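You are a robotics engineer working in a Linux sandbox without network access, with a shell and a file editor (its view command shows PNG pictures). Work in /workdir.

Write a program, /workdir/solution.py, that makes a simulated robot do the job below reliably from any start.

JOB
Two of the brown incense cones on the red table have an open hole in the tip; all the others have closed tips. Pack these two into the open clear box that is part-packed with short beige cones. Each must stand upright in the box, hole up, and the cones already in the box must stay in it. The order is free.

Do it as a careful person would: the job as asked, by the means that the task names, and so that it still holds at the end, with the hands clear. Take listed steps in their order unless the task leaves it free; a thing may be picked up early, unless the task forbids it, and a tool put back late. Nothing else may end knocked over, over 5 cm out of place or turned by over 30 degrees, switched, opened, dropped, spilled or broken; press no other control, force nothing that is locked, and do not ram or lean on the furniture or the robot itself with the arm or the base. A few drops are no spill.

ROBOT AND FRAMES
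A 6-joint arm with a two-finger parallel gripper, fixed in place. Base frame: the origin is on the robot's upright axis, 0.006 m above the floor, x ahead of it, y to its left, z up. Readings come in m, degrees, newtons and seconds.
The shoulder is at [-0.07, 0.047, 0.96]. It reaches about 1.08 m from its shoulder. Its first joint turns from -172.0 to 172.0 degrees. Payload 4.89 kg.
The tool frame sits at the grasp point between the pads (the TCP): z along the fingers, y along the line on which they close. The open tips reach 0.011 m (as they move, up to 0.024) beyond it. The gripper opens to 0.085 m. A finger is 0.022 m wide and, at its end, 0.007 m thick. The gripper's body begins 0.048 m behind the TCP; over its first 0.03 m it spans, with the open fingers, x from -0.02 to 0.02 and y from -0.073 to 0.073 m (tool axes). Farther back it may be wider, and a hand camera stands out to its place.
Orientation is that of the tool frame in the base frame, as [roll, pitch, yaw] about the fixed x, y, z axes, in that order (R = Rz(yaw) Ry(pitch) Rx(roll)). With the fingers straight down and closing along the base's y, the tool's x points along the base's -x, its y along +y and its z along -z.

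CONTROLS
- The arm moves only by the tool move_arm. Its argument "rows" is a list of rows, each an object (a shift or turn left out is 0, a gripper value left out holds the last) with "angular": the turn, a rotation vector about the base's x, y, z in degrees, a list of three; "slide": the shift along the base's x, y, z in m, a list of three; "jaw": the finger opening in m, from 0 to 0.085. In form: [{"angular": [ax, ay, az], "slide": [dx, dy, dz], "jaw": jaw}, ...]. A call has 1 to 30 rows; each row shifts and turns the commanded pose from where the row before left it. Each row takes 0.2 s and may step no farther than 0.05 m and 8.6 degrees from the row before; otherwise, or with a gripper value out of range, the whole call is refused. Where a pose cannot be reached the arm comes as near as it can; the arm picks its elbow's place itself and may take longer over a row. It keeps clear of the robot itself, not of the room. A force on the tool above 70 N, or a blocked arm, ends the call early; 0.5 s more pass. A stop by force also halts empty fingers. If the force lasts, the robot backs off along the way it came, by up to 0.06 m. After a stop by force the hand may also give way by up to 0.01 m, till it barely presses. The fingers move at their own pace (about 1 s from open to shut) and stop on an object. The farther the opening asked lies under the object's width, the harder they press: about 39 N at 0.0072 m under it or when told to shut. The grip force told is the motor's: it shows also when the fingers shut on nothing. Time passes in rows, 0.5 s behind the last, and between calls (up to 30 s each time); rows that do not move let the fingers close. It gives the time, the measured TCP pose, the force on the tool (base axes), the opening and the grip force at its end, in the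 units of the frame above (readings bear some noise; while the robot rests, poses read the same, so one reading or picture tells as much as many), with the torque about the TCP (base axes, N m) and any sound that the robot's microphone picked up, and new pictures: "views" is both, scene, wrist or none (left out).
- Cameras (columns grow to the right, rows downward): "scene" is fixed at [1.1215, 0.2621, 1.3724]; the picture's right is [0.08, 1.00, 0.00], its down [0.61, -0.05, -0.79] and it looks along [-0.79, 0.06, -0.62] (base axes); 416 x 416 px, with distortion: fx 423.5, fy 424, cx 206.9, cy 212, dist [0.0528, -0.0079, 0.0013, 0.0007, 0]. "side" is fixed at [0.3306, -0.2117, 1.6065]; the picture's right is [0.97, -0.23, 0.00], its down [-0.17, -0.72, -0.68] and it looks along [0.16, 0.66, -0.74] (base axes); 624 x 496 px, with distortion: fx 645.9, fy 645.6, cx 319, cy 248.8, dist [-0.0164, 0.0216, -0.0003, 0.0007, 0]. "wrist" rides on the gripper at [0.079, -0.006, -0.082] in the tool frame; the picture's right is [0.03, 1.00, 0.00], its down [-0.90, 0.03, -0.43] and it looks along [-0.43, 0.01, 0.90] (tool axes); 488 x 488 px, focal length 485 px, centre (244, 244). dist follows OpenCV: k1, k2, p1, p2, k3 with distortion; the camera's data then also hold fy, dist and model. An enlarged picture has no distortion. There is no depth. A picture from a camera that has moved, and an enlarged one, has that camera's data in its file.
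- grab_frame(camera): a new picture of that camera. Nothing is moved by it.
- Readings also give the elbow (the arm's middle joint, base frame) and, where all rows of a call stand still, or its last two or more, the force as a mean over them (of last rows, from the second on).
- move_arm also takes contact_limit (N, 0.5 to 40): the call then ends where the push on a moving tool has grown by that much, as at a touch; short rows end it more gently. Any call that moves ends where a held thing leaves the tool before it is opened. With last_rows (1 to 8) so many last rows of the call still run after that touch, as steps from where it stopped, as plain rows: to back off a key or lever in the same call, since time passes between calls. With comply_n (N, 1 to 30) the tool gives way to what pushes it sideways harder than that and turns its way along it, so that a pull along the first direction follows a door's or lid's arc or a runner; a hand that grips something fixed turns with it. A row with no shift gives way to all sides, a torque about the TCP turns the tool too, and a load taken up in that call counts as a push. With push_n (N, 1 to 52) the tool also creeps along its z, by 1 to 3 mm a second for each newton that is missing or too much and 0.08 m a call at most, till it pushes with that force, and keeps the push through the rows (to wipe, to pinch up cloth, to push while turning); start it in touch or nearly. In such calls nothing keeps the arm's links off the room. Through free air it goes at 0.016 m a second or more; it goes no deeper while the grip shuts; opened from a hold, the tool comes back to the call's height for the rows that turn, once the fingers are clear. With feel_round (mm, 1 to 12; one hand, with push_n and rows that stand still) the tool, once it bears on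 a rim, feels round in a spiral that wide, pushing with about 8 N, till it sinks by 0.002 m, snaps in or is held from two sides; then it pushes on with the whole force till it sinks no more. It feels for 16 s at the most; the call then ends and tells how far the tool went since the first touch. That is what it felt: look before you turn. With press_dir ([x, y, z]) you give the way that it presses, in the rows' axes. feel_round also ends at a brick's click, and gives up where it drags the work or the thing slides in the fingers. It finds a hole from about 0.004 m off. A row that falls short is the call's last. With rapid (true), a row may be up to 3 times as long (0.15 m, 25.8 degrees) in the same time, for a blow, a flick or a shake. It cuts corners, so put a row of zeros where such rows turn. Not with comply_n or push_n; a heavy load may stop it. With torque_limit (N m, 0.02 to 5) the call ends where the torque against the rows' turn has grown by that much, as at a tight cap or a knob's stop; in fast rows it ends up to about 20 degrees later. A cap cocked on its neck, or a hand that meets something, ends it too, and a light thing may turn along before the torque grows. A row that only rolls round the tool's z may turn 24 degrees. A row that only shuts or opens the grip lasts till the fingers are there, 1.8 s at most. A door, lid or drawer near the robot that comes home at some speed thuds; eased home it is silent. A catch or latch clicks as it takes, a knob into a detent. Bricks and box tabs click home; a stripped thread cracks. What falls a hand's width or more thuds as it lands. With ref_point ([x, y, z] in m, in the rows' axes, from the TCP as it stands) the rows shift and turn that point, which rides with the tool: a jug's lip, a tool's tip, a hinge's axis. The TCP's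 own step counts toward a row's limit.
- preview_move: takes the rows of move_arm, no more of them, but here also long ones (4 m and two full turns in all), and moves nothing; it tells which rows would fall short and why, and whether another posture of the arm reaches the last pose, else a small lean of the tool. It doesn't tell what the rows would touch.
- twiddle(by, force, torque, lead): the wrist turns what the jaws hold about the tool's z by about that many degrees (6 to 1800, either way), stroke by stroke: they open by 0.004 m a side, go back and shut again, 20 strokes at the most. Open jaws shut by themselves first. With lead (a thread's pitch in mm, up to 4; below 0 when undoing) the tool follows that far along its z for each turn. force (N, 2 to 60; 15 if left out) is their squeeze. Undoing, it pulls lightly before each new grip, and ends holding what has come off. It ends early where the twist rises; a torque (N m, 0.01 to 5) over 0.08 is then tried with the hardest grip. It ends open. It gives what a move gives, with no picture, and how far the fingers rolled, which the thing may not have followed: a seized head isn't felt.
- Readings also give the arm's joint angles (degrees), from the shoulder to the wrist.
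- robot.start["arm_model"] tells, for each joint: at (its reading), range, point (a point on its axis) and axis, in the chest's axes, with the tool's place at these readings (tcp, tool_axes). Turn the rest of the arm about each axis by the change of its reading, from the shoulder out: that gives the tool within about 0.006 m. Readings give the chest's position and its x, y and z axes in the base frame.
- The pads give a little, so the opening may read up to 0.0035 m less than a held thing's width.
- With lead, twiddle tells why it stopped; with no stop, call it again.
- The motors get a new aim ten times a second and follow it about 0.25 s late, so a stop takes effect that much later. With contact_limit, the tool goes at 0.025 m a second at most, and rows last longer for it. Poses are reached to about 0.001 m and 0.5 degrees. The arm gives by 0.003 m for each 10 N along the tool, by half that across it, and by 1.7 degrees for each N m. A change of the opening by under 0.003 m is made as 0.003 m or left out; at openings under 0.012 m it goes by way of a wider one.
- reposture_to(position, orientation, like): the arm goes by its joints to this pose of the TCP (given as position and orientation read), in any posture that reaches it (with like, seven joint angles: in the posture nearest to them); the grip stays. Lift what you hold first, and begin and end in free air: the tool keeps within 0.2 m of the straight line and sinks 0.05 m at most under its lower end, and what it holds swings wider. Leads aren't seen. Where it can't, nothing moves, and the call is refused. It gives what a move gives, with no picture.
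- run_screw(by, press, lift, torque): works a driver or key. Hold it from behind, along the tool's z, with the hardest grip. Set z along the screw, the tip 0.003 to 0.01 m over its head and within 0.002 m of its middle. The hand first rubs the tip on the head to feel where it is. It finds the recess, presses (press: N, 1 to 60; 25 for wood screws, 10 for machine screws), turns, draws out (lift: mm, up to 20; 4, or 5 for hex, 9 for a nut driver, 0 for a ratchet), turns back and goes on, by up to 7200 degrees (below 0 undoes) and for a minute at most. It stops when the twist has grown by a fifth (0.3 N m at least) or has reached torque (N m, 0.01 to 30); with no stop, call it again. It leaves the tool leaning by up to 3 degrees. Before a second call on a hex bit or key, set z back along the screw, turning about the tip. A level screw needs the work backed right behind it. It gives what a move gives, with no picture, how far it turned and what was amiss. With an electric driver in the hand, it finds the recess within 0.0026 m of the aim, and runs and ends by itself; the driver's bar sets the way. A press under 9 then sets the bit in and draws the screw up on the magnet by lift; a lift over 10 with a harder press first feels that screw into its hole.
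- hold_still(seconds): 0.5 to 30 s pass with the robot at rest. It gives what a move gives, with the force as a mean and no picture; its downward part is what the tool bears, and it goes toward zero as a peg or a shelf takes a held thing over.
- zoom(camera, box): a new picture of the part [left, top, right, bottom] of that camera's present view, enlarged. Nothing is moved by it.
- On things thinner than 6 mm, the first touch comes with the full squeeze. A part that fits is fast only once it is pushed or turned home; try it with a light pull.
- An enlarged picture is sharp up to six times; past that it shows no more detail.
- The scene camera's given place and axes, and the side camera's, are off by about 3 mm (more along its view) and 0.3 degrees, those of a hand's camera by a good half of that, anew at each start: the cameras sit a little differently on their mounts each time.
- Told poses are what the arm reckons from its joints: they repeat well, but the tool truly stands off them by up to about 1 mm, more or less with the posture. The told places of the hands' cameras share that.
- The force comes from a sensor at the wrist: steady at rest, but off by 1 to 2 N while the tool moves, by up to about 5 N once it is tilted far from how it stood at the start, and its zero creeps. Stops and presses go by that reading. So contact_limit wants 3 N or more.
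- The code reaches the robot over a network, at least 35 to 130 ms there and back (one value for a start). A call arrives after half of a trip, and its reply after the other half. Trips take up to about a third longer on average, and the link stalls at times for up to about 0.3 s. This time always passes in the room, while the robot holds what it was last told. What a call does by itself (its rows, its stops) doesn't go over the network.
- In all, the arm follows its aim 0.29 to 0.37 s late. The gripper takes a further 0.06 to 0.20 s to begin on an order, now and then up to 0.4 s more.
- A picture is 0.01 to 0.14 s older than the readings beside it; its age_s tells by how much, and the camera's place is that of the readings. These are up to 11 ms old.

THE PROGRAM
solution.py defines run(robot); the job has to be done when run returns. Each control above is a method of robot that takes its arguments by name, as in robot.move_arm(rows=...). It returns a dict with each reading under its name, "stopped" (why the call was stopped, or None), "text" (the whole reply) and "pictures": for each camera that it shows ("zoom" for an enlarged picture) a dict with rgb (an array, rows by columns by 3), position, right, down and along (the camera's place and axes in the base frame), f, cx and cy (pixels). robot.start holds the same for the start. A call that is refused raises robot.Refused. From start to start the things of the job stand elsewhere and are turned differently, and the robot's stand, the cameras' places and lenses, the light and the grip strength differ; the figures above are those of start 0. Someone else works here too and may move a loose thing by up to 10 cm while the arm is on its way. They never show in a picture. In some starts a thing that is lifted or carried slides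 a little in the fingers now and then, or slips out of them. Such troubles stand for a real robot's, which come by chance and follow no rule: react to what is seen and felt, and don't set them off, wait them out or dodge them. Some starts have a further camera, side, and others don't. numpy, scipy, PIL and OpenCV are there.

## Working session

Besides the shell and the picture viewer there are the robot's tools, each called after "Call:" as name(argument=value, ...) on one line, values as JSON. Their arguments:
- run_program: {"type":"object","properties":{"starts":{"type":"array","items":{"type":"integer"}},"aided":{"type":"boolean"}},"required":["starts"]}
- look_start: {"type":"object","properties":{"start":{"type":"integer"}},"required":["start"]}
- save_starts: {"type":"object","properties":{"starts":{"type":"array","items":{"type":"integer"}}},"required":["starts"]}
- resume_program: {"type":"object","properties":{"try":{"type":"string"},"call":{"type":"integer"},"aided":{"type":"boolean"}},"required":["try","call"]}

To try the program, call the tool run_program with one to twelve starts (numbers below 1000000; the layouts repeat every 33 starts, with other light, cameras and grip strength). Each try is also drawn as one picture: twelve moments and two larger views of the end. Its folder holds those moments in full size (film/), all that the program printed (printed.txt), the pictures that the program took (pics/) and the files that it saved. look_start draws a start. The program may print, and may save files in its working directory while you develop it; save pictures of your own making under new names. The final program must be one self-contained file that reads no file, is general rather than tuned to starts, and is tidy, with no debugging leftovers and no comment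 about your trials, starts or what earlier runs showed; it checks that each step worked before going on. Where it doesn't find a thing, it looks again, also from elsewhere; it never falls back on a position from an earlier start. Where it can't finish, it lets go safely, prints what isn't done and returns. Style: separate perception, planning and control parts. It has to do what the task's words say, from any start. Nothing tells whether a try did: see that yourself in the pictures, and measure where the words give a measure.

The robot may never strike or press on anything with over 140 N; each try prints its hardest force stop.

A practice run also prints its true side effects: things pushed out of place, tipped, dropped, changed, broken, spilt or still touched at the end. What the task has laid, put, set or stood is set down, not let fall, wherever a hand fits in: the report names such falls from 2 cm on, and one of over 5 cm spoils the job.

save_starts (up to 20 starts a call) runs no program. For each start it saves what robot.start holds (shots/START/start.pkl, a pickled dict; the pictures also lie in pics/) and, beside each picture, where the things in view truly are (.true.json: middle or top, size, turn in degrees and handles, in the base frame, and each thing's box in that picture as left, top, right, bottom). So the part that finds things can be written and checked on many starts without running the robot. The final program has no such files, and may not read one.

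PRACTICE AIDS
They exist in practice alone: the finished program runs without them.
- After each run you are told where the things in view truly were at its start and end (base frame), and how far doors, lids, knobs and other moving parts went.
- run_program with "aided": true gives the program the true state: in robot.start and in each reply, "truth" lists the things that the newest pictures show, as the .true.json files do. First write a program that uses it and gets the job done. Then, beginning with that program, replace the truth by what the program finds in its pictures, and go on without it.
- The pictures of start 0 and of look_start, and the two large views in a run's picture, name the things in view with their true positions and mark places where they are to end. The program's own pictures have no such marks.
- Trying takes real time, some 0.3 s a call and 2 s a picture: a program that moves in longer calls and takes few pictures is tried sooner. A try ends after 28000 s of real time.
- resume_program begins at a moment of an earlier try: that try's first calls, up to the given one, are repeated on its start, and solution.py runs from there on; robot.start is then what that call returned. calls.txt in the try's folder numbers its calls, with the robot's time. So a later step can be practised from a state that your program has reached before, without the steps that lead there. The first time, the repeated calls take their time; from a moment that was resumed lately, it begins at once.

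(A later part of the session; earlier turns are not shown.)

```bash
cd /workdir && cat src/c_planning.py
```

```text
# --------------------------------------------------------------------------
# Planning
# --------------------------------------------------------------------------

LIFT = 0.068                   # takes a cone's base over the other cones and the rim
LOOK_HEIGHT = 0.30
SURVEY_HEIGHT = 0.40
WALL_GAP = 0.012               # the least that a wall stands off the table's end
ENOUGH_ROOM = 0.007            # more clearance than this is worth nothing
PLAYS = ((0.016, 0.0), (0.008, 0.003), (0.004, 0.007))     # between the open fingers and a cone, with the cost of each
SKIMMING = 0.003               # finger tips come no nearer to the table, except by touch
PAIR_SPACING = 0.024           # the tips of a short and a tall cone, with a finger tip between them


@dataclass(frozen=True, eq=False)
class Grasp:
    pose: Pose
    opening: float             # on the way in
    way_out: np.ndarray        # the shift from the pinch to where the hand hovers


def soft_least(*gaps):
    """The least of some clearances, made smooth so that the others count a little."""
    return -0.0007 * np.logaddexp.reduce(-np.array(np.broadcast_arrays(*gaps)) / 0.0007)


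def lattice(low, high, pitch):
    """Points over the faces of a block."""
    lines = [np.linspace(a, b, int(np.ceil(abs(b - a) / pitch)) + 1) for a, b in zip(low, high)]
    points = np.array(list(product(*lines)))
    return points[(np.isclose(points, low) | np.isclose(points, high)).any(axis=1)]


class Body:
    """The robot's own measures: what the arm reaches, what room the hand takes and where its camera looks."""

    def __init__(self, start):
        model = start["arm_model"]
        points, axes = np.array(model["point"]), np.array(model["axis"])

        def off_axis(joint, point):
            return np.linalg.norm(np.cross(point - points[joint], axes[joint]))

        wrist = points[6] + (points[5] - points[6]) @ axes[6] * axes[6]
        self.shoulder = np.array(start["chest position"]) + at_height(points[0], points[1][2])
        self.arm_length = off_axis(1, points[3]) + off_axis(3, points[4])
        self.side_step = (wrist - points[0]) @ axes[1]
        self.knuckle_length = off_axis(4, wrist)
        self.hand_length = np.linalg.norm(np.array(model["tcp"]) - wrist)

        pose, camera = Pose.from_reading(start, 0.0), start["pictures"]["wrist"]
        self.eye = (np.array(camera["position"]) - pose.point) @ pose.axes
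        self.gaze = unit(np.array(camera["along"]) - 0.07 * np.array(camera["down"])) @ pose.axes
        self._shapes = {}

    def wrist(self, pose):
        """The angles of the first and last joints, and the place where the forearm ends."""
        x, y, z = pose.axes.T
        centre = pose.point - self.hand_length * z
        swing = self.ahead(centre)
        link = unit(np.cross(z, direction(swing + 90.0)))
        roll = wrap(bearing([-link @ x, link @ y]), swing - pose.heading)
        return swing, roll, centre - self.knuckle_length * link

    def reaches(self, pose, spare=0.012):
        swing, roll, knuckle = self.wrist(pose)
        left = direction(swing + 90.0)
        stretch = np.linalg.norm(knuckle - self.shoulder - self.side_step * left)
        return 0.22 < stretch < self.arm_length - spare and abs(roll) < 165.0 and abs(pose.axes[:, 2] @ left) < 0.85

    def ahead(self, point):
        """The first joint's angle with the wrist over a point; at that heading the last joint is at its middle."""
        aside = self.side_step / max(level_distance(point, self.shoulder), abs(self.side_step))
        return bearing(point - self.shoulder) - np.degrees(np.arcsin(aside))

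    def headings(self, point, step):
        """Headings all round, each counted the way that the wrist can turn to it."""
        return self.ahead(point) + np.arange(-180.0, 180.0, step)

    def hand(self, opening):
        """Balls (centres in the tool frame, radii) that hold the hand, with more to spare far from its tips."""
        key = round(opening, 3)
        if key not in self._shapes:
            x, y, z = self.eye
            blocks = finger_blocks(key) + [((-0.022, -0.04, -0.10), (0.022, 0.04, -0.048)),            # palm
                                           ((0.03, y - 0.024, z - 0.04), (x + 0.022, y + 0.024, z + 0.006)),  # camera
                                           ((-0.055, -0.018, -0.12), (-0.03, 0.018, -0.078))]          # connector
            skin = np.vstack([lattice(low, high, 0.004 if index < 4 else 0.012)
                              for index, (low, high) in enumerate(blocks)])
            margins = np.interp(tip_reach(key) - skin[:, 2], [0.025, 0.08], [0.0, 0.006])
            core = np.outer(np.linspace(0.115, self.hand_length + 0.02, 7), -UP)
            self._shapes[key] = np.vstack([skin, core]), np.r_[margins, np.linspace(0.048, 0.062, 7)]
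        return self._shapes[key]

    def balls(self, pose, opening, load=None):
        """The hand, the wrist and a held cone as balls in the base frame."""
        centres, radii = self.hand(opening)
        carried = load.rings() if load else np.zeros((0, 3))
        return (np.vstack([pose.to_base(centres), self.wrist(pose)[2], carried]),
                np.r_[radii, 0.07, np.full(len(carried), 0.004)])


class Obstacles:
    """The table, a wall at each of its ends, and the things on it as level slabs.

    The map overstates the tall things; `leeway` is how much is taken off them.
    """

    def __init__(self, room, box, grid, low_things, leeway=0.0):
        self.room, self.grid = room, grid
        cells = grid.points(room.height)
        heights = np.ceil(low_things / 0.002 - 1e-6) * 0.002
        rows, columns = room.grid.indices(cells)
        tall = room.tall_things(box)[:, rows, columns]
        slabs = [(room.behind_front(cells) > -0.02, -1.0, 0.0)]
        slabs += [(heights >= top, -1.0, top) for top in np.unique(heights[heights > 0])]
        slabs += [(layer, rise - 0.007, rise + 0.007) for layer, rise in zip(tall, room.LAYERS)]
        masks, bottoms, tops = zip(*slabs)
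        self.outlines = np.dstack([grid.distance_to(mask) for mask in masks])
        self.bottoms, self.tops = np.float32(bottoms), np.float32(tops)
        self.outlines[..., -len(tall):] += leeway
        self.tops[-len(tall):] -= leeway / 3
        self.shadow = grid.distance_to((heights > 0) | tall.any(axis=0))
        self.from_tall = grid.distance_to(tall[room.LAYERS > 0.09].any(axis=0))

    @cached_property
    def fall_harm(self):
        """For each cell, how badly a fall there is likely to end: among other things or, worse, off the table."""
        def share_near(mask, scatter):
            return cv2.GaussianBlur(np.float32(mask), (0, 0), scatter / self.grid.cell)

        return share_near(~self.room.on_table(self.grid.points(0.0)), 0.035) + 0.5 * share_near(self.shadow < 0, 0.018)

    def floor_gaps(self, points):
        """Level distance to the nearest thing on or over the table."""
        return np.minimum(self.shadow[self.grid.indices(points)], self.room.within_ends(points) + WALL_GAP)

    def gaps(self, points):
        beside = self.outlines[self.grid.indices(points)]
        rise = np.float32(points[..., 2:] - self.room.height)
        beyond = np.maximum(rise - self.tops, self.bottoms - rise)
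        gaps = np.where((beside > 0) & (beyond > 0), np.sqrt(beside ** 2 + beyond ** 2), np.maximum(beside, beyond))
        return np.minimum(gaps.min(axis=-1), self.room.within_ends(points) + WALL_GAP)

    def clearance(self, centres, radii):
        return float(np.min(self.gaps(centres) - radii))


def standing_grasps(cone, headings):
    """Pinches near the tip, as (pose, cost); a tall cone is taken so high that the fingers clear a short one."""
    depth = float(np.interp(cone.length, [0.038, 0.043], [0.0135, 0.0095]))
    for tilt, heading in product(np.arange(-52.0, 53.0, 4.0), headings):
        ahead = tip_reach(2 * cone.radius(depth)) - 0.006 * np.cos(np.radians(tilt))
        askew = abs(cone.plumb @ direction(heading + 90.0))
        yield Pose.tilted(cone.below_tip(depth - 0.006), heading, tilt, ahead), 0.00015 * abs(tilt) + 0.02 * askew


def tip_height(pose, width):
    """The height of the finger tips' lowest corner, with the fingers closed to a width."""
    corners = product((-PAD_HALF_WIDTH, PAD_HALF_WIDTH), (-width / 2 - 0.007, width / 2 + 0.007), [tip_reach(width)])
    return float(pose.to_base(np.array(list(corners)))[:, 2].min())


def kept_above(pose, width, ground):
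    return pose.shifted(max(ground + SKIMMING - tip_height(pose, width), 0.0) * UP)


def crosswise_grasps(cone, ground, ahead, leans, rolls=(0,), skews=(0,), shifts=(0,)):
    """Pinches across a lying cone, as (pose, cost).

    The hand leans toward the tip, is rolled about the axis and skewed to it, and is shifted from the middle to the tip.
    """
    along = unit(at_height(cone.axis, 0.0))
    for lean, roll, skew, way in product(leans, rolls, skews, (1.0, -1.0)):
        heading = wrap(bearing(way * along) + skew, ahead)
        axes = turn(roll * along) @ Pose.tilted(cone.middle, heading, way * lean).axes
        pose = Pose.from_axes(cone.middle - 0.006 * UP - tip_reach(0.02) * axes[:, 2], axes, heading)
        cost = 0.00004 * abs(lean - leans[0]) + 0.0002 * abs(roll) + 0.00012 * abs(skew)
        for shift in shifts:
            off_middle = 0.08 * abs(shift - shifts[0]) + 0.6 * max(abs(shift) - cone.length / 2 - 0.003, 0.0)
            yield kept_above(pose.shifted(shift * cone.axis), 0.02, ground), cost + off_middle


def endwise_grasps(cone, ground, ahead):
    """Pinches of a lying cone by its base and its tip, as (pose, cost)."""
    for side, tilt, shift in product((90.0, -90.0), (-12.0, 0.0, 12.0), np.linspace(-0.007, 0.007, 5)):
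        heading = wrap(bearing(cone.axis) + side, ahead)
        pose = Pose.tilted(cone.middle + shift * direction(heading) - 0.007 * UP, heading, tilt, tip_reach(cone.length))
        yield kept_above(pose, cone.length, ground), 0.001 + 0.0001 * abs(tilt) + 0.2 * abs(shift)


def endwise(cone, pose):
    return abs(cone.axis @ pose.axes[:, 1]) > 0.8


def bite(cone, pose):
    """The stretch of the cone's axis that lies between the pads, as depths below the tip."""
    depths = np.arange(0.0, cone.length, 0.0005)
    local = (cone.below_tip(depths[:, None]) - pose.point) @ pose.axes
    between = depths[(np.abs(local[:, 0]) <= PAD_HALF_WIDTH) & (local[:, 2] <= tip_reach(0.02))]
    return float(between.min(initial=cone.length)), float(between.max(initial=0.0))


def pinch(cone, pose):
    """How far below the tip the pads hold the cone, which is at the thickest part between them, and its width there."""
    if endwise(cone, pose):
        return cone.length / 2, cone.length
    depth = bite(cone, pose)[1]
    return depth, 2 * cone.radius(depth)


def span(cone, pose):
    """The opening at which closing fingers first touch the cone; None if they would not get enough of it."""
    if endwise(cone, pose):
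        return float(np.ptp(cone.rings() @ pose.axes[:, 1]))
    near, far = bite(cone, pose)
    askew = abs(cone.axis @ pose.axes[:, 1]) if cone.lying else 0.0
    if far < 0.0055 or far - near < 0.0018 + cone.radius(far) * askew:
        return None
    return 2 * (cone.radius(far) + PAD_HALF_WIDTH * askew) / np.sqrt(1.0 - askew ** 2)


def centred(cone, pose):
    """The cone as closing fingers leave it: midway between them and, if it lies, swung into line."""
    closing, pivot = pose.axes[:, 1], cone.below_tip(pinch(cone, pose)[0])
    if cone.lying:
        skew = wrap(4 * (bearing(closing) - bearing(cone.axis))) / 4
        cone = cone.carried(Pose(pivot, 0.0, np.zeros(3)), Pose(pivot, skew, np.zeros(3)))
    return cone.shifted((pose.point - pivot) @ closing * closing)


def righted(pose, cone):
    """The pose turned so that the held cone stands upright."""
    error = off_upright(cone.plumb)
    if error < 4.0:
        return pose
    return Pose.from_axes(pose.point, turn(error * unit(np.cross(cone.plumb, UP))) @ pose.axes, pose.heading)


class Planner:
    """Chooses poses and routes that the arm can reach and that keep clear of things."""

    def __init__(self, start, room):
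        self.body, self.room = Body(start), room
        self.shunned = []              # grasp poses that have failed

    def table_obstacles(self, box):
        return Obstacles(self.room, box, self.room.grid, self.room.low_things(box))

    def obstacles_near(self, centre, radius, views, box, without=None, packed=(), leeway=0.0):
        grid = Grid.around(centre, radius, 0.001)
        return Obstacles(self.room, box, grid, self.room.low_things_near(grid, views, box, without, packed), leeway)

    def survey_spot(self, near, visited):
        """The middle of the next patch of table worth a look, or None when all in reach has been seen."""
        room, grid = self.room, self.room.grid
        in_reach = np.hypot(grid.x - self.body.shoulder[0], grid.y - self.body.shoulder[1])
        wanted = room.surface & ~room.well_seen & (in_reach < 1.0)
        for spot in visited:
            wanted &= np.hypot(grid.x - spot[0], grid.y - spot[1]) > 0.10
        weights = np.float32(ndimage.binary_opening(wanted, iterations=2) * np.where(room.watched, 1.0, 0.3))
        area = cv2.GaussianBlur(weights, (0, 0), 0.08 / grid.cell) * room.surface * (in_reach < 0.92)
        for spot in visited:
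            area *= np.hypot(grid.x - spot[0], grid.y - spot[1]) > 0.06
        worth = np.where(area > 0.015, area, 0.0) / (0.25 + np.hypot(grid.x - near[0], grid.y - near[1])) ** 1.5
        return grid.point(np.unravel_index(np.argmax(worth), worth.shape), room.height) if worth.any() else None

    def look(self, target, eye, heading):
        """A pose over everything on the table that shows `target` from about `eye`, near the given heading."""
        inward = at_height(self.room.hub, eye[2]) - eye
        for retreat in np.arange(0.0, np.linalg.norm(inward) + 0.02, 0.02):
            place = eye + retreat * unit(inward + 1e-9)
            poses = [self._aimed(target, place, candidate) for candidate in self.body.headings(place, 15.0)]
            for pose in sorted(poses, key=lambda p: abs(p.heading - heading) + 0.03 * (p.lean @ p.lean)):
                centres, radii = self.body.balls(pose, FULL_OPENING)
                pose = pose.shifted(max(self.room.height + TALL_THINGS + 0.01 - (centres[:, 2] - radii).min(), 0) * UP)
                if self.body.reaches(pose, 0.02) and (self.room.within_ends(centres) - radii).min() > 0.005:
                    return pose
        raise Setback("no pose gives a view of that place")

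    def _aimed(self, target, eye, heading):
        gaze, wanted = Pose(eye, heading, np.zeros(3)).axes @ self.body.gaze, unit(target - eye)
        hinge = unit(np.cross(UP, wanted - gaze) + [1e-9, 0.0, 0.0])
        angle = bearing([gaze @ wanted - (gaze @ hinge) ** 2, np.cross(gaze, wanted) @ hinge])
        pose = Pose(eye, heading, (angle - np.clip(angle, -5.0, 5.0)) * hinge)
        return pose.shifted(-pose.axes @ self.body.eye)

    def route(self, obstacles, start, end, opening, load=None):
        """The shortest of some routes by two way points, raised or drawn toward the table's middle, that is clear."""
        def room_at(pose):
            return obstacles.clearance(*self.body.balls(pose, opening, load and load.carried(start, pose)))

        def passable(first, second):
            count = int(np.ceil(first.effort(second) / 0.015))
            poses = [first.toward(second, (step + 1) / count) for step in range(count)]
            return all(self.body.reaches(pose, 0.006) and room_at(pose) >= needed for pose in poses)

        def way_points(pose, other):
            inward = unit(at_height(self.room.hub - pose.point, 0.0) + 1e-9)
            rises = {0.0, 0.04, 0.08, 0.13, max(other.point[2] - pose.point[2], 0.0)}
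            shifted = (pose.shifted(rise * UP + back * inward) for rise, back in product(rises, (0.0, 0.06, 0.14)))
            return [point for point in shifted if passable(pose, point)]

        def length(pair):
            return start.effort(pair[0]) + np.linalg.norm(pair[1].point - pair[0].point) + end.effort(pair[1])

        for wish in (0.012, 0.004):
            needed = min(wish, room_at(start) - 0.002, room_at(end) - 0.002)
            if passable(start, end):
                return [end]
            for pair in sorted(product(way_points(start, end), way_points(end, start)), key=length):
                if passable(*pair):
                    return [*pair, end]
        raise Setback("no clear route leads there")

    def carrying_route(self, obstacles, start, end, opening, load):
        """A route that keeps the held cone over bare cloth as far as it can."""
        grid, ends = obstacles.grid, np.array([load.middle, load.carried(start, end).middle])
        spots = self.room.cells[::7, ::7].reshape(-1, 3)
        between = np.linalg.norm(spots[:, None] - ends, axis=2).sum(axis=1) < level_distance(*ends) + 0.3
        spots = np.vstack([ends, spots[between & (obstacles.floor_gaps(spots) > 0) & self.room.on_table(spots)]])
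        toll = 0.08 + obstacles.fall_harm + (obstacles.from_tall < 0.08)
        legs = (spots - spots[:, None]) * [1.0, 1.0, 0.0]
        lengths = np.linalg.norm(legs, axis=2)
        tolls = np.mean([toll[grid.indices(spots[:, None] + share * legs)] for share in np.linspace(0, 1, 24)], axis=0)
        onward = dijkstra(lengths * tolls + 0.004, indices=1, return_predecessors=True)[1]
        chain = [0]
        while chain[-1] != 1:
            chain.append(onward[chain[-1]])
        covered = np.cumsum(lengths[chain[:-1], chain[1:]])
        stops = [start]
        for spot, share in zip(spots[chain[1:-1]], covered / (covered[-1] + 1e-9)):
            pose = start.toward(end, share)
            pose = pose.shifted(at_height(spot - load.carried(start, pose).middle, 0.0))
            room = obstacles.clearance(*self.body.balls(pose, opening, load.carried(start, pose)))
            if self.body.reaches(pose) and room > 0.008:
                stops.append(pose)
        try:
            return [pose for first, second in zip(stops, stops[1:] + [end])
                    for pose in self.route(obstacles, first, second, opening, load.carried(start, first))]
        except Setback:
            return self.route(obstacles, start, end, opening, load)

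    def upright_grasps(self, cone, obstacles, overlap):
        return self._fitting(cone, obstacles, overlap, standing_grasps(cone, self.body.headings(cone.middle, 7.5)))

    def raising_grasps(self, cone, obstacles, overlap):
        """Grasps of a lying cone that lean so far that it can be stood up."""
        return self._fitting(cone, obstacles, overlap, crosswise_grasps(
            cone, self.room.height, self.body.ahead(cone.middle), (52, 47, 58, 64),
            skews=(-10, 0, 10), shifts=(0.0, 0.005, 0.01)))

    def fetching_grasps(self, cone, obstacles, overlap):
        """Grasps of a lying cone by any part of it that is free."""
        place, half = (cone, self.room.height, self.body.ahead(cone.middle)), cone.length / 2
        overhangs = np.array([0.0, 0.003, 0.0055, 0.0085])
        crosswise = crosswise_grasps(*place, (0, 16, -14, -28, -42), rolls=range(-14, 15, 7), skews=range(-24, 25, 12),
                                     shifts=np.r_[0.004, -0.004, 0.012, -0.012, half + overhangs, -half - overhangs])
        return self._fitting(cone, obstacles, overlap, [*crosswise, *endwise_grasps(*place)])

    def _fitting(self, cone, obstacles, overlap, candidates):
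        """Those of the (pose, cost) candidates that the arm reaches and that have room, as grasps, best first.

        The map and the hand's margins both overstate, so they may overlap by as much as `overlap`.
        """
        def can_close(pose, first_touch):
            return (all(self._room_to_work(obstacles, pose, width) > -overlap for width in (first_touch, pinch(cone, pose)[1]))
                    and obstacles.clearance(centred(cone, pose).rings(), 0.0) > hemmed_in - overlap)

        def room_for(grasp):
            stations = [share * grasp.way_out for share in (0.0, 0.3, 0.65, 1.0)]
            return min(min(self._room_to_work(obstacles, grasp.pose.shifted(shift), grasp.opening) for shift in stations),
                       min(obstacles.clearance(cone.rings() + shift, -0.004) for shift in stations[1:]))

        hemmed_in = min(obstacles.clearance(cone.rings(), 0.0), 0.0)
        found, best = [], -1.0
        costed = [(pose, cost + 8e-6 * abs(pose.heading - bearing(cone.middle))) for pose, cost in candidates]
        for pose, cost in sorted(costed, key=lambda item: item[1]):
            if ENOUGH_ROOM - cost < best - (0.004 if cone.lying else 0.0005):
                break
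            first_touch = span(cone, pose)
            if not first_touch or not self.body.reaches(pose) or not can_close(pose, first_touch):
                continue
            if any(level_distance(pose.point, bad.point) < 0.005 and pose.effort(bad) < 0.055 for bad in self.shunned):
                continue
            backward = unit(0.3 * UP - pose.axes[:, 2])
            ways_out = ((LIFT * UP, 0.0), (LIFT * backward / backward[2], 0.0005))
            for (play, narrow), (way_out, slanted) in product(PLAYS, ways_out):
                grasp = Grasp(pose, first_touch + play, way_out)
                if self.body.reaches(pose.shifted(way_out)) and (room := room_for(grasp)) > -overlap:
                    merit = min(room, ENOUGH_ROOM) + 0.03 * room + 2 * min(room - 0.002, 0.0) - cost - narrow - slanted
                    found.append((merit, grasp))
                    best = max(best, merit)
        return [grasp for _, grasp in sorted(found, key=lambda item: -item[0])]

    def _room_to_work(self, obstacles, pose, opening):
        """The hand's clearance, not counting that its tips come close to the table."""
        centres, radii = self.body.balls(pose, opening)
        centres[radii == 0, 2] = np.maximum(centres[radii == 0, 2], self.room.height + ENOUGH_ROOM)
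        return obstacles.clearance(centres, radii)

    def check_pose(self, obstacles, near, opening, load):
        """A pose close to `near`, turned alike, in which the camera has bare cloth behind the held cone."""
        room, grid = self.room, self.room.grid
        eye = near.to_base(self.body.eye)
        backdrops = [eye + (point - eye) * (eye[2] - room.height) / max(eye[2] - point[2], 0.02)
                     for point in (load.base, load.middle)]
        shifts = Grid.around(np.zeros(2), 0.16, 0.01).points(0.0).reshape(-1, 3)
        plain = grid.depth_inside(room.bare)
        worth = np.min([np.minimum(plain[grid.indices(point + shifts)], 0.03) for point in backdrops], axis=0)
        worth += np.minimum(room.behind_front(load.base + shifts) - 0.06, 0.0) - 0.08 * np.linalg.norm(shifts, axis=1)
        for shift in shifts[np.argsort(-worth)[:40]]:
            pose = near.shifted(shift)
            if self.body.reaches(pose) and obstacles.clearance(*self.body.balls(pose, opening, load.shifted(shift))) > 0.008:
                return pose
        return near

    def slot(self, box, obstacles, pose, cone, opening, follower=None):
        """The pose that stands the held cone in the box, leaving room for a `follower`, and its clearance."""
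        spots = Grid.around(box.centre, 0.07, 0.001).points(box.floor_height)
        base_room = obstacles.floor_gaps(spots) - cone.base_radius
        free = (box.beyond_floor(spots) < 0) & (base_room > -0.001)
        spots, base_room = spots[free], base_room[free]
        if not len(spots):
            raise Setback("no free place shows in the box")
        if follower:
            plain_grasp = min(standing_grasps(follower, [0.0]), key=lambda item: item[1])[0]
            ways = self._ways_into_box(box, obstacles, spots, plain_grasp, follower, opening)
            later = soft_least(np.max([room for _, room in ways], axis=0), base_room)
            spacing = PAIR_SPACING + np.clip(cone.length - follower.length + 0.004, 0.0, 0.006)
        choices = []
        for turned, room in self._ways_into_box(box, obstacles, spots, pose, cone, opening):
            room = worth = soft_least(room, base_room)
            if follower:
                tips = spots + at_height(cone.carried(pose, turned).tip, 0.0)
                for_finger = np.linalg.norm(tips[:, None] - spots, axis=2) - spacing
                for_base = np.linalg.norm(spots[:, None] - spots, axis=2) - 2 * cone.base_radius
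                worth = soft_least(room[:, None], later, for_finger, for_base).max(axis=1)
            best = np.argmax(worth)
            choices.append((worth[best], turned.shifted(spots[best]), float(room[best])))
        return max(choices, key=lambda choice: choice[0])[1:]

    def _ways_into_box(self, box, obstacles, spots, pose, cone, opening):
        """Poses about a spot with the fingers closing along the box, each with the fingers' clearance at all spots."""
        centres, radii = self.body.hand(opening)
        upright, ahead = righted(pose, cone), self.body.ahead(box.centre)
        ways = []
        for side, skew in product((90.0, -90.0), np.arange(-24.0, 25.0, 8.0)):
            turned = upright.headed(wrap(box.yaw + side + skew, ahead))
            turned = turned.shifted(-cone.carried(pose, turned).base)
            if self.body.reaches(turned.shifted(box.centre + LIFT * UP)):
                points = turned.to_base(centres)
                low = points[:, 2] - radii < max(LOW_THINGS + ENOUGH_ROOM, points[:, 2].min() + 0.001)
                room = (obstacles.gaps(spots[:, None] + points[low]) - radii[low]).min(axis=1)
                cost = 2e-5 * abs(skew) + 4e-6 * abs(turned.heading - pose.heading)
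                ways.append((turned, np.minimum(room, ENOUGH_ROOM) - cost))
        if not ways:
            raise Setback("the box is out of reach")
        return ways

    def rest(self, obstacles, pose, cone, opening, standing=True):
        """A pose that stands the held cone on bare cloth, or lays it so that it can be raised; None if none is free."""
        def fits(candidate):
            return (self.body.reaches(candidate, 0.03) and self.body.reaches(candidate.shifted(LIFT * UP))
                    and self._room_to_work(obstacles, candidate, opening) > needed)

        room = self.room
        spots = room.cells[::4, ::4].reshape(-1, 3)
        margin = np.minimum(obstacles.floor_gaps(spots), room.behind_front(spots) - 0.02)
        spots, margin = spots[margin > 0.024], margin[margin > 0.024]
        unhandy = np.maximum(np.linalg.norm(spots - room.hub, axis=1) - 0.22, 0.0)
        worth = (0.3 * np.minimum(margin, 0.05) - 0.15 * obstacles.fall_harm[room.grid.indices(spots)]
                 - 0.06 * np.linalg.norm(spots - cone.middle, axis=1) - 0.3 * unhandy)
        held = righted(pose, cone) if standing else pose
        liked = pose.heading if standing else pose.heading + wrap(room.facing + 180.0 - bearing(cone.axis))
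        for needed, spot in product((0.005, -0.005), spots[np.argsort(-worth)[:40]]):
            for heading in sorted(self.body.headings(spot, 15.0), key=lambda h: abs(h - liked)):
                turned = held.headed(heading)
                moved = cone.carried(pose, turned)
                shift = spot - (moved.base if standing else at_height(moved.middle, moved.lowest))
                later = [] if standing else crosswise_grasps(moved.shifted(shift), room.height, self.body.ahead(spot), [52])
                if fits(turned.shifted(shift)) and (standing or any(fits(grasp) for grasp, _ in later)):
                    return turned.shifted(shift)
        return None
```

```bash
cd /workdir && cat h_drop.py; cat devtail.py; cat build.sh; cat lg.sh; ls runs | tail -8
```

```text
ATTEMPTS=9; SEARCHES=1
_sd=Arm.set_down; _H={'n':0}
def _drop(self,pose,doubt):
    rng=np.random.default_rng(int(abs(sum(self.robot.start['joint angles']))*1000)+int(self.robot.start['pictures']['wrist']['rgb'].sum()))
    if doubt<.01:
        _H['n']+=1
        if _H['n']==rng.integers(1,3):
            off=np.r_[rng.normal(0,.008,2),-rng.uniform(0,.015)]; print('DROP',_H['n'],np.round(off*1e3))
            self.follow([self.pose.shifted(off)]); self.follow([],jaw=self.opening+.008)
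    _sd(self,pose,doubt)
Arm.set_down=_drop


# ---- development tracing (never part of the final file) ----
import pickle as _pk, time as _tm, traceback as _tb
ATTEMPTS = 40
_LOG = None; _REC = []; _STATE = {}
def _say(*a):
    if _LOG: _LOG.write(' '.join(map(str, a)) + '\n'); _LOG.flush()
def _fmt(x):
    if isinstance(x, Cone): return f'Cone(b={np.round(x.base*1e3,1).tolist()} d={np.round((x.tip-x.base)*1e3,1).tolist()} r={x.base_radius*1e3:.1f}/{x.tip_radius*1e3:.1f})'
    if isinstance(x, Box): return f'Box({np.round(at_height(x.centre,x.floor_height)*1e3,1).tolist()} {x.yaw:.1f} {x.scale:.3f})'
    if isinstance(x, Pose): return f'Pose({np.round(x.point*1e3).astype(int).tolist()} h={x.heading:.0f} tilt={x.lean@direction(x.heading+90.):.0f}/{x.lean@direction(x.heading):.0f})'
    if isinstance(x, Grasp): return f'Grasp({_fmt(x.pose)} o={x.opening*1e3:.0f})'
    if isinstance(x, (list, tuple)): return '[' + ', '.join(_fmt(v) for v in x[:3]) + (f' +{len(x)-3}' if len(x) > 3 else '') + ']'
    if isinstance(x, np.ndarray): return str(np.round(x, 3).tolist()) if x.size < 12 else 'arr'
    if isinstance(x, float): return f'{x:.4f}'
    return str(x) if isinstance(x, (bool, int, str, type(None), Exception)) else '.'
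def _truth():
    out = []
    for t in _STATE.get('truth') or []:
        if 'hollow' in t['name']: out.append(f"{np.round(np.array(t['centre'])*1e3).astype(int).tolist()}t{t['tilt']}")
        if t['name'] == 'open box': out.append(f"box{np.round(np.array(t['top'])*1e3).astype(int).tolist()}{t['yaw']}")
    return ' '.join(sorted(out))
def _trace(owner, name, args=False, truth=False, quiet=False):
    fn = owner[name] if isinstance(owner, dict) else getattr(owner, name)
    def wrapped(*a, **k):
        t0 = _tm.process_time(); r = fn(*a, **k)
        if r or not quiet:
            _say(f'#{len(_REC)}', name, _fmt([v for v in a if _fmt(v) != '.']) if args else '', '->', _fmt(r), f'({_tm.process_time()-t0:.1f}s)', ('TRUE ' + _truth()) if truth else '')
        return r
    owner.__setitem__(name, wrapped) if isinstance(owner, dict) else setattr(owner, name, wrapped)
class _Proxy:
    def __init__(s, robot): s.r = robot; s.start = robot.start; s.Refused = robot.Refused; _STATE['truth'] = robot.start.get('truth')
    def move_arm(s, **k):
        r = s.r.move_arm(**k); _REC.append((k, r))
        if r.get('truth'): _STATE['truth'] = r['truth']
        extra = [l for l in r['text'].split('\n') if 'sound' in l or 'hear' in l or 'reach' in l]
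        if r['stopped'] or extra or k['rows'][0].get('jaw', 1) < 0.001: _say(f'#{len(_REC)}', 't', r['time'], r['position'], 'jaw', k['rows'][0].get('jaw'), 'w', r['gripper_width'], r['gripper_force'], 'F', r['ft_force'], (r['stopped'] or '')[:60], extra)
        return r
_run = run
def run(robot):
    global _LOG
    _LOG = open('log.txt', 'w'); g = globals()
    for n in ('measure_lying_cone', 'confirm_cone', 'fit_box', 'measure_standing_cone'): _trace(g, n, truth=True)
    _trace(g, 'measure_held_cone', args=True, truth=True)
    for n in ('find_lying_cones', 'find_boxes'): _trace(g, n, quiet=True)
    for n in ('_fitting', 'slot', 'rest', 'check_pose'): _trace(Planner, n)
    for n in ('scan', 'recover'): _trace(Job, n, args=True)
    _trace(Job, 'inspect', args=True)
    try: _run(_Proxy(robot))
    except Exception: _say(_tb.format_exc()); print('CRASH', _tb.format_exc()[-300:])
    finally:
        _say('END', _REC[-1][1]['time'] if _REC else 0, _truth())
        _pk.dump((robot.start, _REC), open('rec.pkl', 'wb'))
def print(*a):
    import builtins
    s = ' '.join(map(str, a)); _say('PRINT', s)
    builtins.print(s.replace('Setback: the cone has slipped out of the fingers.', 'slip').replace('Setback: the cone is not where it was.', 'moved').replace('Setback: the hand met something on its way down.', 'met').replace('Setback: the cone has slid in the fingers.', 'slid').replace('Both hollow cones stand in the box, hole up.', 'DONE'), end=' ')
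cd /workdir; cat src/[a-z]_*.py > sol.py
if [ "$1" = dev ]; then cat sol.py devtail.py > solution.py; elif [ "$1" = final ]; then cp sol.py solution.py; fi
python3 -m py_compile sol.py; python3 -m pyflakes sol.py 2>/dev/null; wc -l sol.py
# lg.sh run from to : log lines, shortened
awk -v a=${2:-0} -v b=${3:-9999} '{n=substr($1,2)+0; if ($1!~/^#/ || (n>=a && n<=b)) print}' runs/$1/log.txt | grep -v -E " scan | find_boxes |check_pose| inspect " | sed -E 's/ box\[[^]]*\]-?[0-9.]+//; s/, Grasp\(.*\) (\+[0-9]+)\]/ \1]/; s/stopped in row/row/; s/the force on the tool changed.*/touch/; s/\([0-9.]+s\)//; s/measure_//; s/  +/ /g; s/, /,/g' | cut -c1-${4:-210}
029_start5
029_start9
030_start12
030_start2
030_start24
030_start27
030_start28
030_start4
```

```bash
cd /workdir && sh lg.sh 030_start4 25 110 190; cat runs/030_start4/printed.txt | head -20
```

```text
#25 slot -> [Pose([668,272,809] h=-137 tilt=0/0),0.0012] 
#27 held_cone [Cone(b=[695.2,277.2,828.0] d=[0.0,3.9,37.6] r=12.1/7.1),0.0140] -> Cone(b=[695.1,277.0,827.5] d=[0.1,4.5,37.5] r=12.0/7.1) TRUE [441,563,784]t0 [696,277,848]t0
#27 slot -> [Pose([668,271,810] h=-137 tilt=0/0),0.0016] 
#28 fit_box -> [Box([663.2,305.8,761.8] -47.4 0.992),[0.573]] TRUE [441,563,784]t0 [666,266,849]t0
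PRINT DROP 1 [ 9. 10. -5.]
PRINT Setback: the cone has slipped out of the fingers.
#30 find_lying_cones -> [[Cone(b=[451.6,608.2,774.4] d=[7.5,42.3,-5.6] r=11.8/6.2),0.7369],[Cone(b=[773.3,367.4,774.4] d=[0.0,-43.0,-5.6] r=11.8/6.2),0.6894],[Cone(b=[782.3,377.0,774.4] d=[-
#30 find_lying_cones -> [[Cone(b=[853.3,244.5,774.4] d=[-40.4,-14.7,-5.6] r=11.8/6.2),0.9294],[Cone(b=[707.2,470.5,774.4] d=[14.7,40.4,-5.6] r=11.8/6.2),0.8311],[Cone(b=[840.8,386.6,774.4] d
#30 find_lying_cones -> [[Cone(b=[793.7,426.9,774.4] d=[-7.5,42.3,-5.6] r=11.8/6.2),0.6966],[Cone(b=[806.7,417.2,774.4] d=[-21.5,-37.2,-5.6] r=11.8/6.2),0.6948]] 
#30 find_lying_cones -> [[Cone(b=[763.8,285.3,774.4] d=[7.5,-42.3,-5.6] r=11.8/6.2),0.8546],[Cone(b=[806.7,419.2,774.4] d=[-21.5,-37.2,-5.6] r=11.8/6.2),0.7869],[Cone(b=[793.7,288.3,774.4] d
#30 find_lying_cones -> [[Cone(b=[851.6,243.3,774.4] d=[-40.4,-14.7,-5.6] r=11.8/6.2),0.8620],[Cone(b=[837.2,382.2,774.4] d=[-14.7,40.4,-5.6] r=11.8/6.2),0.7824],[Cone(b=[810.7,415.9,774.4] 
#30 find_lying_cones -> [[Cone(b=[678.5,501.3,774.4] d=[-7.5,-42.3,-5.6] r=11.8/6.2),0.7761],[Cone(b=[713.1,472.4,774.4] d=[7.5,42.3,-5.6] r=11.8/6.2),0.7740],[Cone(b=[613.3,480.6,774.4] d=[
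#30 find_lying_cones -> [[Cone(b=[760.7,359.5,774.4] d=[-27.6,-32.9,-5.6] r=11.8/6.2),0.8169],[Cone(b=[807.1,420.2,774.4] d=[-21.5,-37.2,-5.6] r=11.8/6.2),0.7077],[Cone(b=[795.6,284.7,774.4]
#30 find_lying_cones -> [[Cone(b=[615.5,475.6,774.4] d=[-7.5,-42.3,-5.6] r=11.8/6.2),0.8612],[Cone(b=[585.5,428.8,774.4] d=[7.5,42.3,-5.6] r=11.8/6.2),0.8127],[Cone(b=[769.9,384.2,774.4] d=[
#30 find_lying_cones -> [[Cone(b=[981.6,464.1,774.4] d=[-40.4,14.7,-5.6] r=11.8/6.2),0.9910],[Cone(b=[873.2,427.4,774.4] d=[-21.5,37.2,-5.6] r=11.8/6.2),0.9199],[Cone(b=[853.4,321.0,774.4] d
#30 find_lying_cones -> [[Cone(b=[135.0,766.8,774.4] d=[27.6,32.9,-5.6] r=11.8/6.2),0.9359],[Cone(b=[346.5,966.3,774.4] d=[27.6,32.9,-5.6] r=11.8/6.2),0.8662],[Cone(b=[178.5,807.3,774.4] d=[
#30 find_lying_cones -> [[Cone(b=[180.0,682.6,774.4] d=[-32.9,-27.6,-5.6] r=11.8/6.2),0.7452]] 
#30 find_lying_cones -> [[Cone(b=[137.8,651.3,774.4] d=[37.2,21.5,-5.6] r=11.8/6.2),0.7757],[Cone(b=[158.6,716.3,774.4] d=[-37.2,-21.5,-5.6] r=11.8/6.2),0.7335],[Cone(b=[155.8,658.8,774.4] d
#30 find_lying_cones -> [[Cone(b=[427.1,577.2,774.4] d=[32.9,-27.6,-5.6] r=11.8/6.2),0.8232]] 
#32 find_lying_cones -> [[Cone(b=[854.3,244.0,774.4] d=[-40.4,-14.7,-5.6] r=11.8/6.2),0.8928],[Cone(b=[652.6,499.6,774.4] d=[0.0,-43.0,-5.6] r=11.8/6.2),0.7492],[Cone(b=[667.8,460.9,774.4] d
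#32 recover [the cone has slipped out of the fingers] -> None 
#36 find_lying_cones -> [[Cone(b=[849.7,244.4,771.6] d=[-37.2,-21.5,-5.6] r=11.8/6.2),0.6903]] 
#36 lying_cone -> None TRUE [441,563,784]t0 [662,266,786]t28
#37 find_lying_cones -> [[Cone(b=[838.4,384.4,774.4] d=[-14.7,40.4,-5.6] r=11.8/6.2),0.8612],[Cone(b=[874.8,428.0,774.4] d=[-21.5,37.2,-5.6] r=11.8/6.2),0.8513],[Cone(b=[853.6,321.6,774.4] d
#39 find_lying_cones -> [[Cone(b=[136.6,646.9,774.4] d=[37.2,21.5,-5.6] r=11.8/6.2),0.7933],[Cone(b=[159.6,958.4,774.4] d=[42.3,-7.5,-5.6] r=11.8/6.2),0.7713],[Cone(b=[143.5,859.3,774.4] d=[
#40 find_lying_cones -> [[Cone(b=[191.6,830.1,774.4] d=[-21.5,-37.2,-5.6] r=11.8/6.2),0.8484],[Cone(b=[235.1,948.6,774.4] d=[-21.5,-37.2,-5.6] r=11.8/6.2),0.7752],[Cone(b=[274.1,1055.1,774.4
#42 find_lying_cones -> [[Cone(b=[982.7,464.3,774.4] d=[-40.4,14.7,-5.6] r=11.8/6.2),1.1079],[Cone(b=[844.2,387.0,774.4] d=[-21.5,37.2,-5.6] r=11.8/6.2),0.8436],[Cone(b=[794.1,374.2,774.4] d
#43 find_lying_cones -> [[Cone(b=[1062.4,197.5,774.4] d=[7.5,-42.3,-5.6] r=11.8/6.2),1.0384],[Cone(b=[995.6,265.1,774.4] d=[32.9,-27.6,-5.6] r=11.8/6.2),1.0015],[Cone(b=[1114.6,312.8,774.4] 
#44 find_lying_cones -> [[Cone(b=[994.8,200.0,774.4] d=[14.7,-40.4,-5.6] r=11.8/6.2),1.0131],[Cone(b=[1048.1,99.1,774.4] d=[37.2,-21.5,-5.6] r=11.8/6.2),0.8993],[Cone(b=[1046.0,160.3,774.4] 
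#46 find_lying_cones -> [[Cone(b=[630.3,474.3,774.4] d=[-27.6,-32.9,-5.6] r=11.8/6.2),0.7666],[Cone(b=[574.5,436.5,774.4] d=[32.9,27.6,-5.6] r=11.8/6.2),0.7596],[Cone(b=[560.7,451.9,774.4] d
#50 find_lying_cones -> [[Cone(b=[851.3,244.6,771.6] d=[-37.2,-21.5,-5.6] r=11.8/6.2),0.6931]] 
#50 lying_cone -> None TRUE [441,563,784]t0 [662,266,786]t28
#54 lying_cone -> None TRUE [441,563,784]t0 [662,266,786]t28
#58 lying_cone -> None TRUE [441,563,784]t0 [662,266,786]t28
#62 lying_cone -> None TRUE [441,563,784]t0 [662,266,786]t28
#66 find_lying_cones -> [[Cone(b=[849.4,320.1,771.6] d=[7.5,42.3,-5.6] r=11.8/6.2),0.8126],[Cone(b=[794.3,372.8,771.6] d=[27.6,32.9,-5.6] r=11.8/6.2),0.8084],[Cone(b=[831.8,432.8,771.6] d=[2
#66 find_lying_cones -> [[Cone(b=[849.4,321.6,777.6] d=[7.5,42.3,-5.6] r=11.8/6.2),0.7950],[Cone(b=[794.3,372.8,777.6] d=[27.6,32.9,-5.6] r=11.8/6.2),0.7616],[Cone(b=[831.8,429.8,777.6] d=[2
#66 lying_cone -> None TRUE [441,563,784]t0 [662,266,786]t28
#70 standing_cone -> Cone(b=[662.6,269.7,759.8] d=[-3.2,-5.4,44.5] r=11.4/7.1) TRUE [441,563,784]t0 [662,266,786]t28
#70 _fitting -> [Grasp(Pose([441,565,819] h=52 tilt=0/0) o=31) +3] 
#72 confirm_cone -> Cone(b=[441.3,564.6,760.6] d=[-0.6,0.4,44.0] r=11.9/6.4) TRUE [441,563,784]t0 [662,266,786]t28
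#73 confirm_cone -> None TRUE [360,575,784]t0 [662,266,786]t28
PRINT Setback: the cone is not where it was.
#76 find_lying_cones -> [[Cone(b=[252.5,534.9,774.4] d=[-40.4,14.7,-5.6] r=11.8/6.2),0.7403]] 
#76 recover [the cone is not where it was] -> None 
#80 standing_cone -> Cone(b=[359.9,575.6,760.6] d=[-0.5,0.9,43.6] r=11.8/6.7) TRUE [360,575,784]t0 [662,266,786]t28
#80 _fitting -> [Grasp(Pose([359,576,819] h=58 tilt=0/0) o=32) +3] 
#82 confirm_cone -> Cone(b=[360.2,575.7,760.6] d=[-0.6,0.5,43.5] r=11.8/6.5) TRUE [360,575,784]t0 [662,266,786]t28
#83 confirm_cone -> Cone(b=[360.1,576.0,760.6] d=[-0.7,0.3,43.4] r=11.8/6.4) TRUE [360,575,784]t0 [662,266,786]t28
#84 confirm_cone -> Cone(b=[360.2,576.1,760.6] d=[-0.7,0.3,43.4] r=11.8/6.2) TRUE [360,575,784]t0 [662,266,786]t28
#85 t 224.8 [0.3594,0.5745,0.8173] jaw 0.0 w 0.0154 21.9 F [-0.5,0.2,0.9] []
#86 slot -> [Pose([646,289,819] h=59 tilt=0/0),-0.0006] 
#87 held_cone [Cone(b=[676.9,348.2,828.4] d=[-0.6,0.4,43.4] r=11.8/6.4),0.0110] -> Cone(b=[678.0,348.1,828.1] d=[-2.0,0.7,43.4] r=11.7/6.4) TRUE [662,266,786]t28 [677,347,852]t2
#87 slot -> [Pose([651,291,819] h=-113 tilt=0/0),-0.0004] 
#89 fit_box -> [Box([663.6,305.9,761.8] -47.3 0.992),[0.833]] TRUE [649,289,852]t2 [662,266,786]t28
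#91 t 245.0 [0.6502,0.2897,0.8192] jaw None w 0.0154 22.1 F [0.2,-0.1,1.0] row 9: touch
#98 fit_box -> [Box([663.7,306.1,761.8] -47.3 0.992),[1.0,1.0,1.0,1.0]] TRUE [648,289,786]t0 [666,270,783]t0
#98 standing_cone -> None TRUE [648,289,786]t0 [666,270,783]t0
#98 standing_cone -> Cone(b=[648.6,289.6,762.4] d=[1.1,-0.3,45.5] r=11.2/6.4) TRUE [648,289,786]t0 [666,270,783]t0
PRINT Setback: a cone is not seen standing where it was put.
#99 find_lying_cones -> [[Cone(b=[854.2,244.1,774.4] d=[-40.4,-14.7,-5.6] r=11.8/6.2),0.9130],[Cone(b=[886.8,277.3,774.4] d=[-27.6,32.9,-5.6] r=11.8/6.2),0.9063],[Cone(b=[829.7,328.9,774.4] 
#99 recover [a cone is not seen standing where it was put] -> None 
#103 find_lying_cones -> [[Cone(b=[851.1,244.5,771.6] d=[-37.2,-21.5,-5.6] r=11.8/6.2),0.6892]] 
#103 lying_cone -> None TRUE [648,289,786]t0 [666,270,783]t0
#107 standing_cone -> Cone(b=[666.7,270.5,760.6] d=[1.1,4.2,41.2] r=11.4/6.9) TRUE [648,289,786]t0 [666,270,783]t0
PRINT Both hollow cones stand in the box,hole up.
END 275.2 [648,289,786]t0 [666,270,783]t0
DROP 1 [ 9. 10. -5.] slip moved Setback: a cone is not seen standing where it was put. DONE 
```

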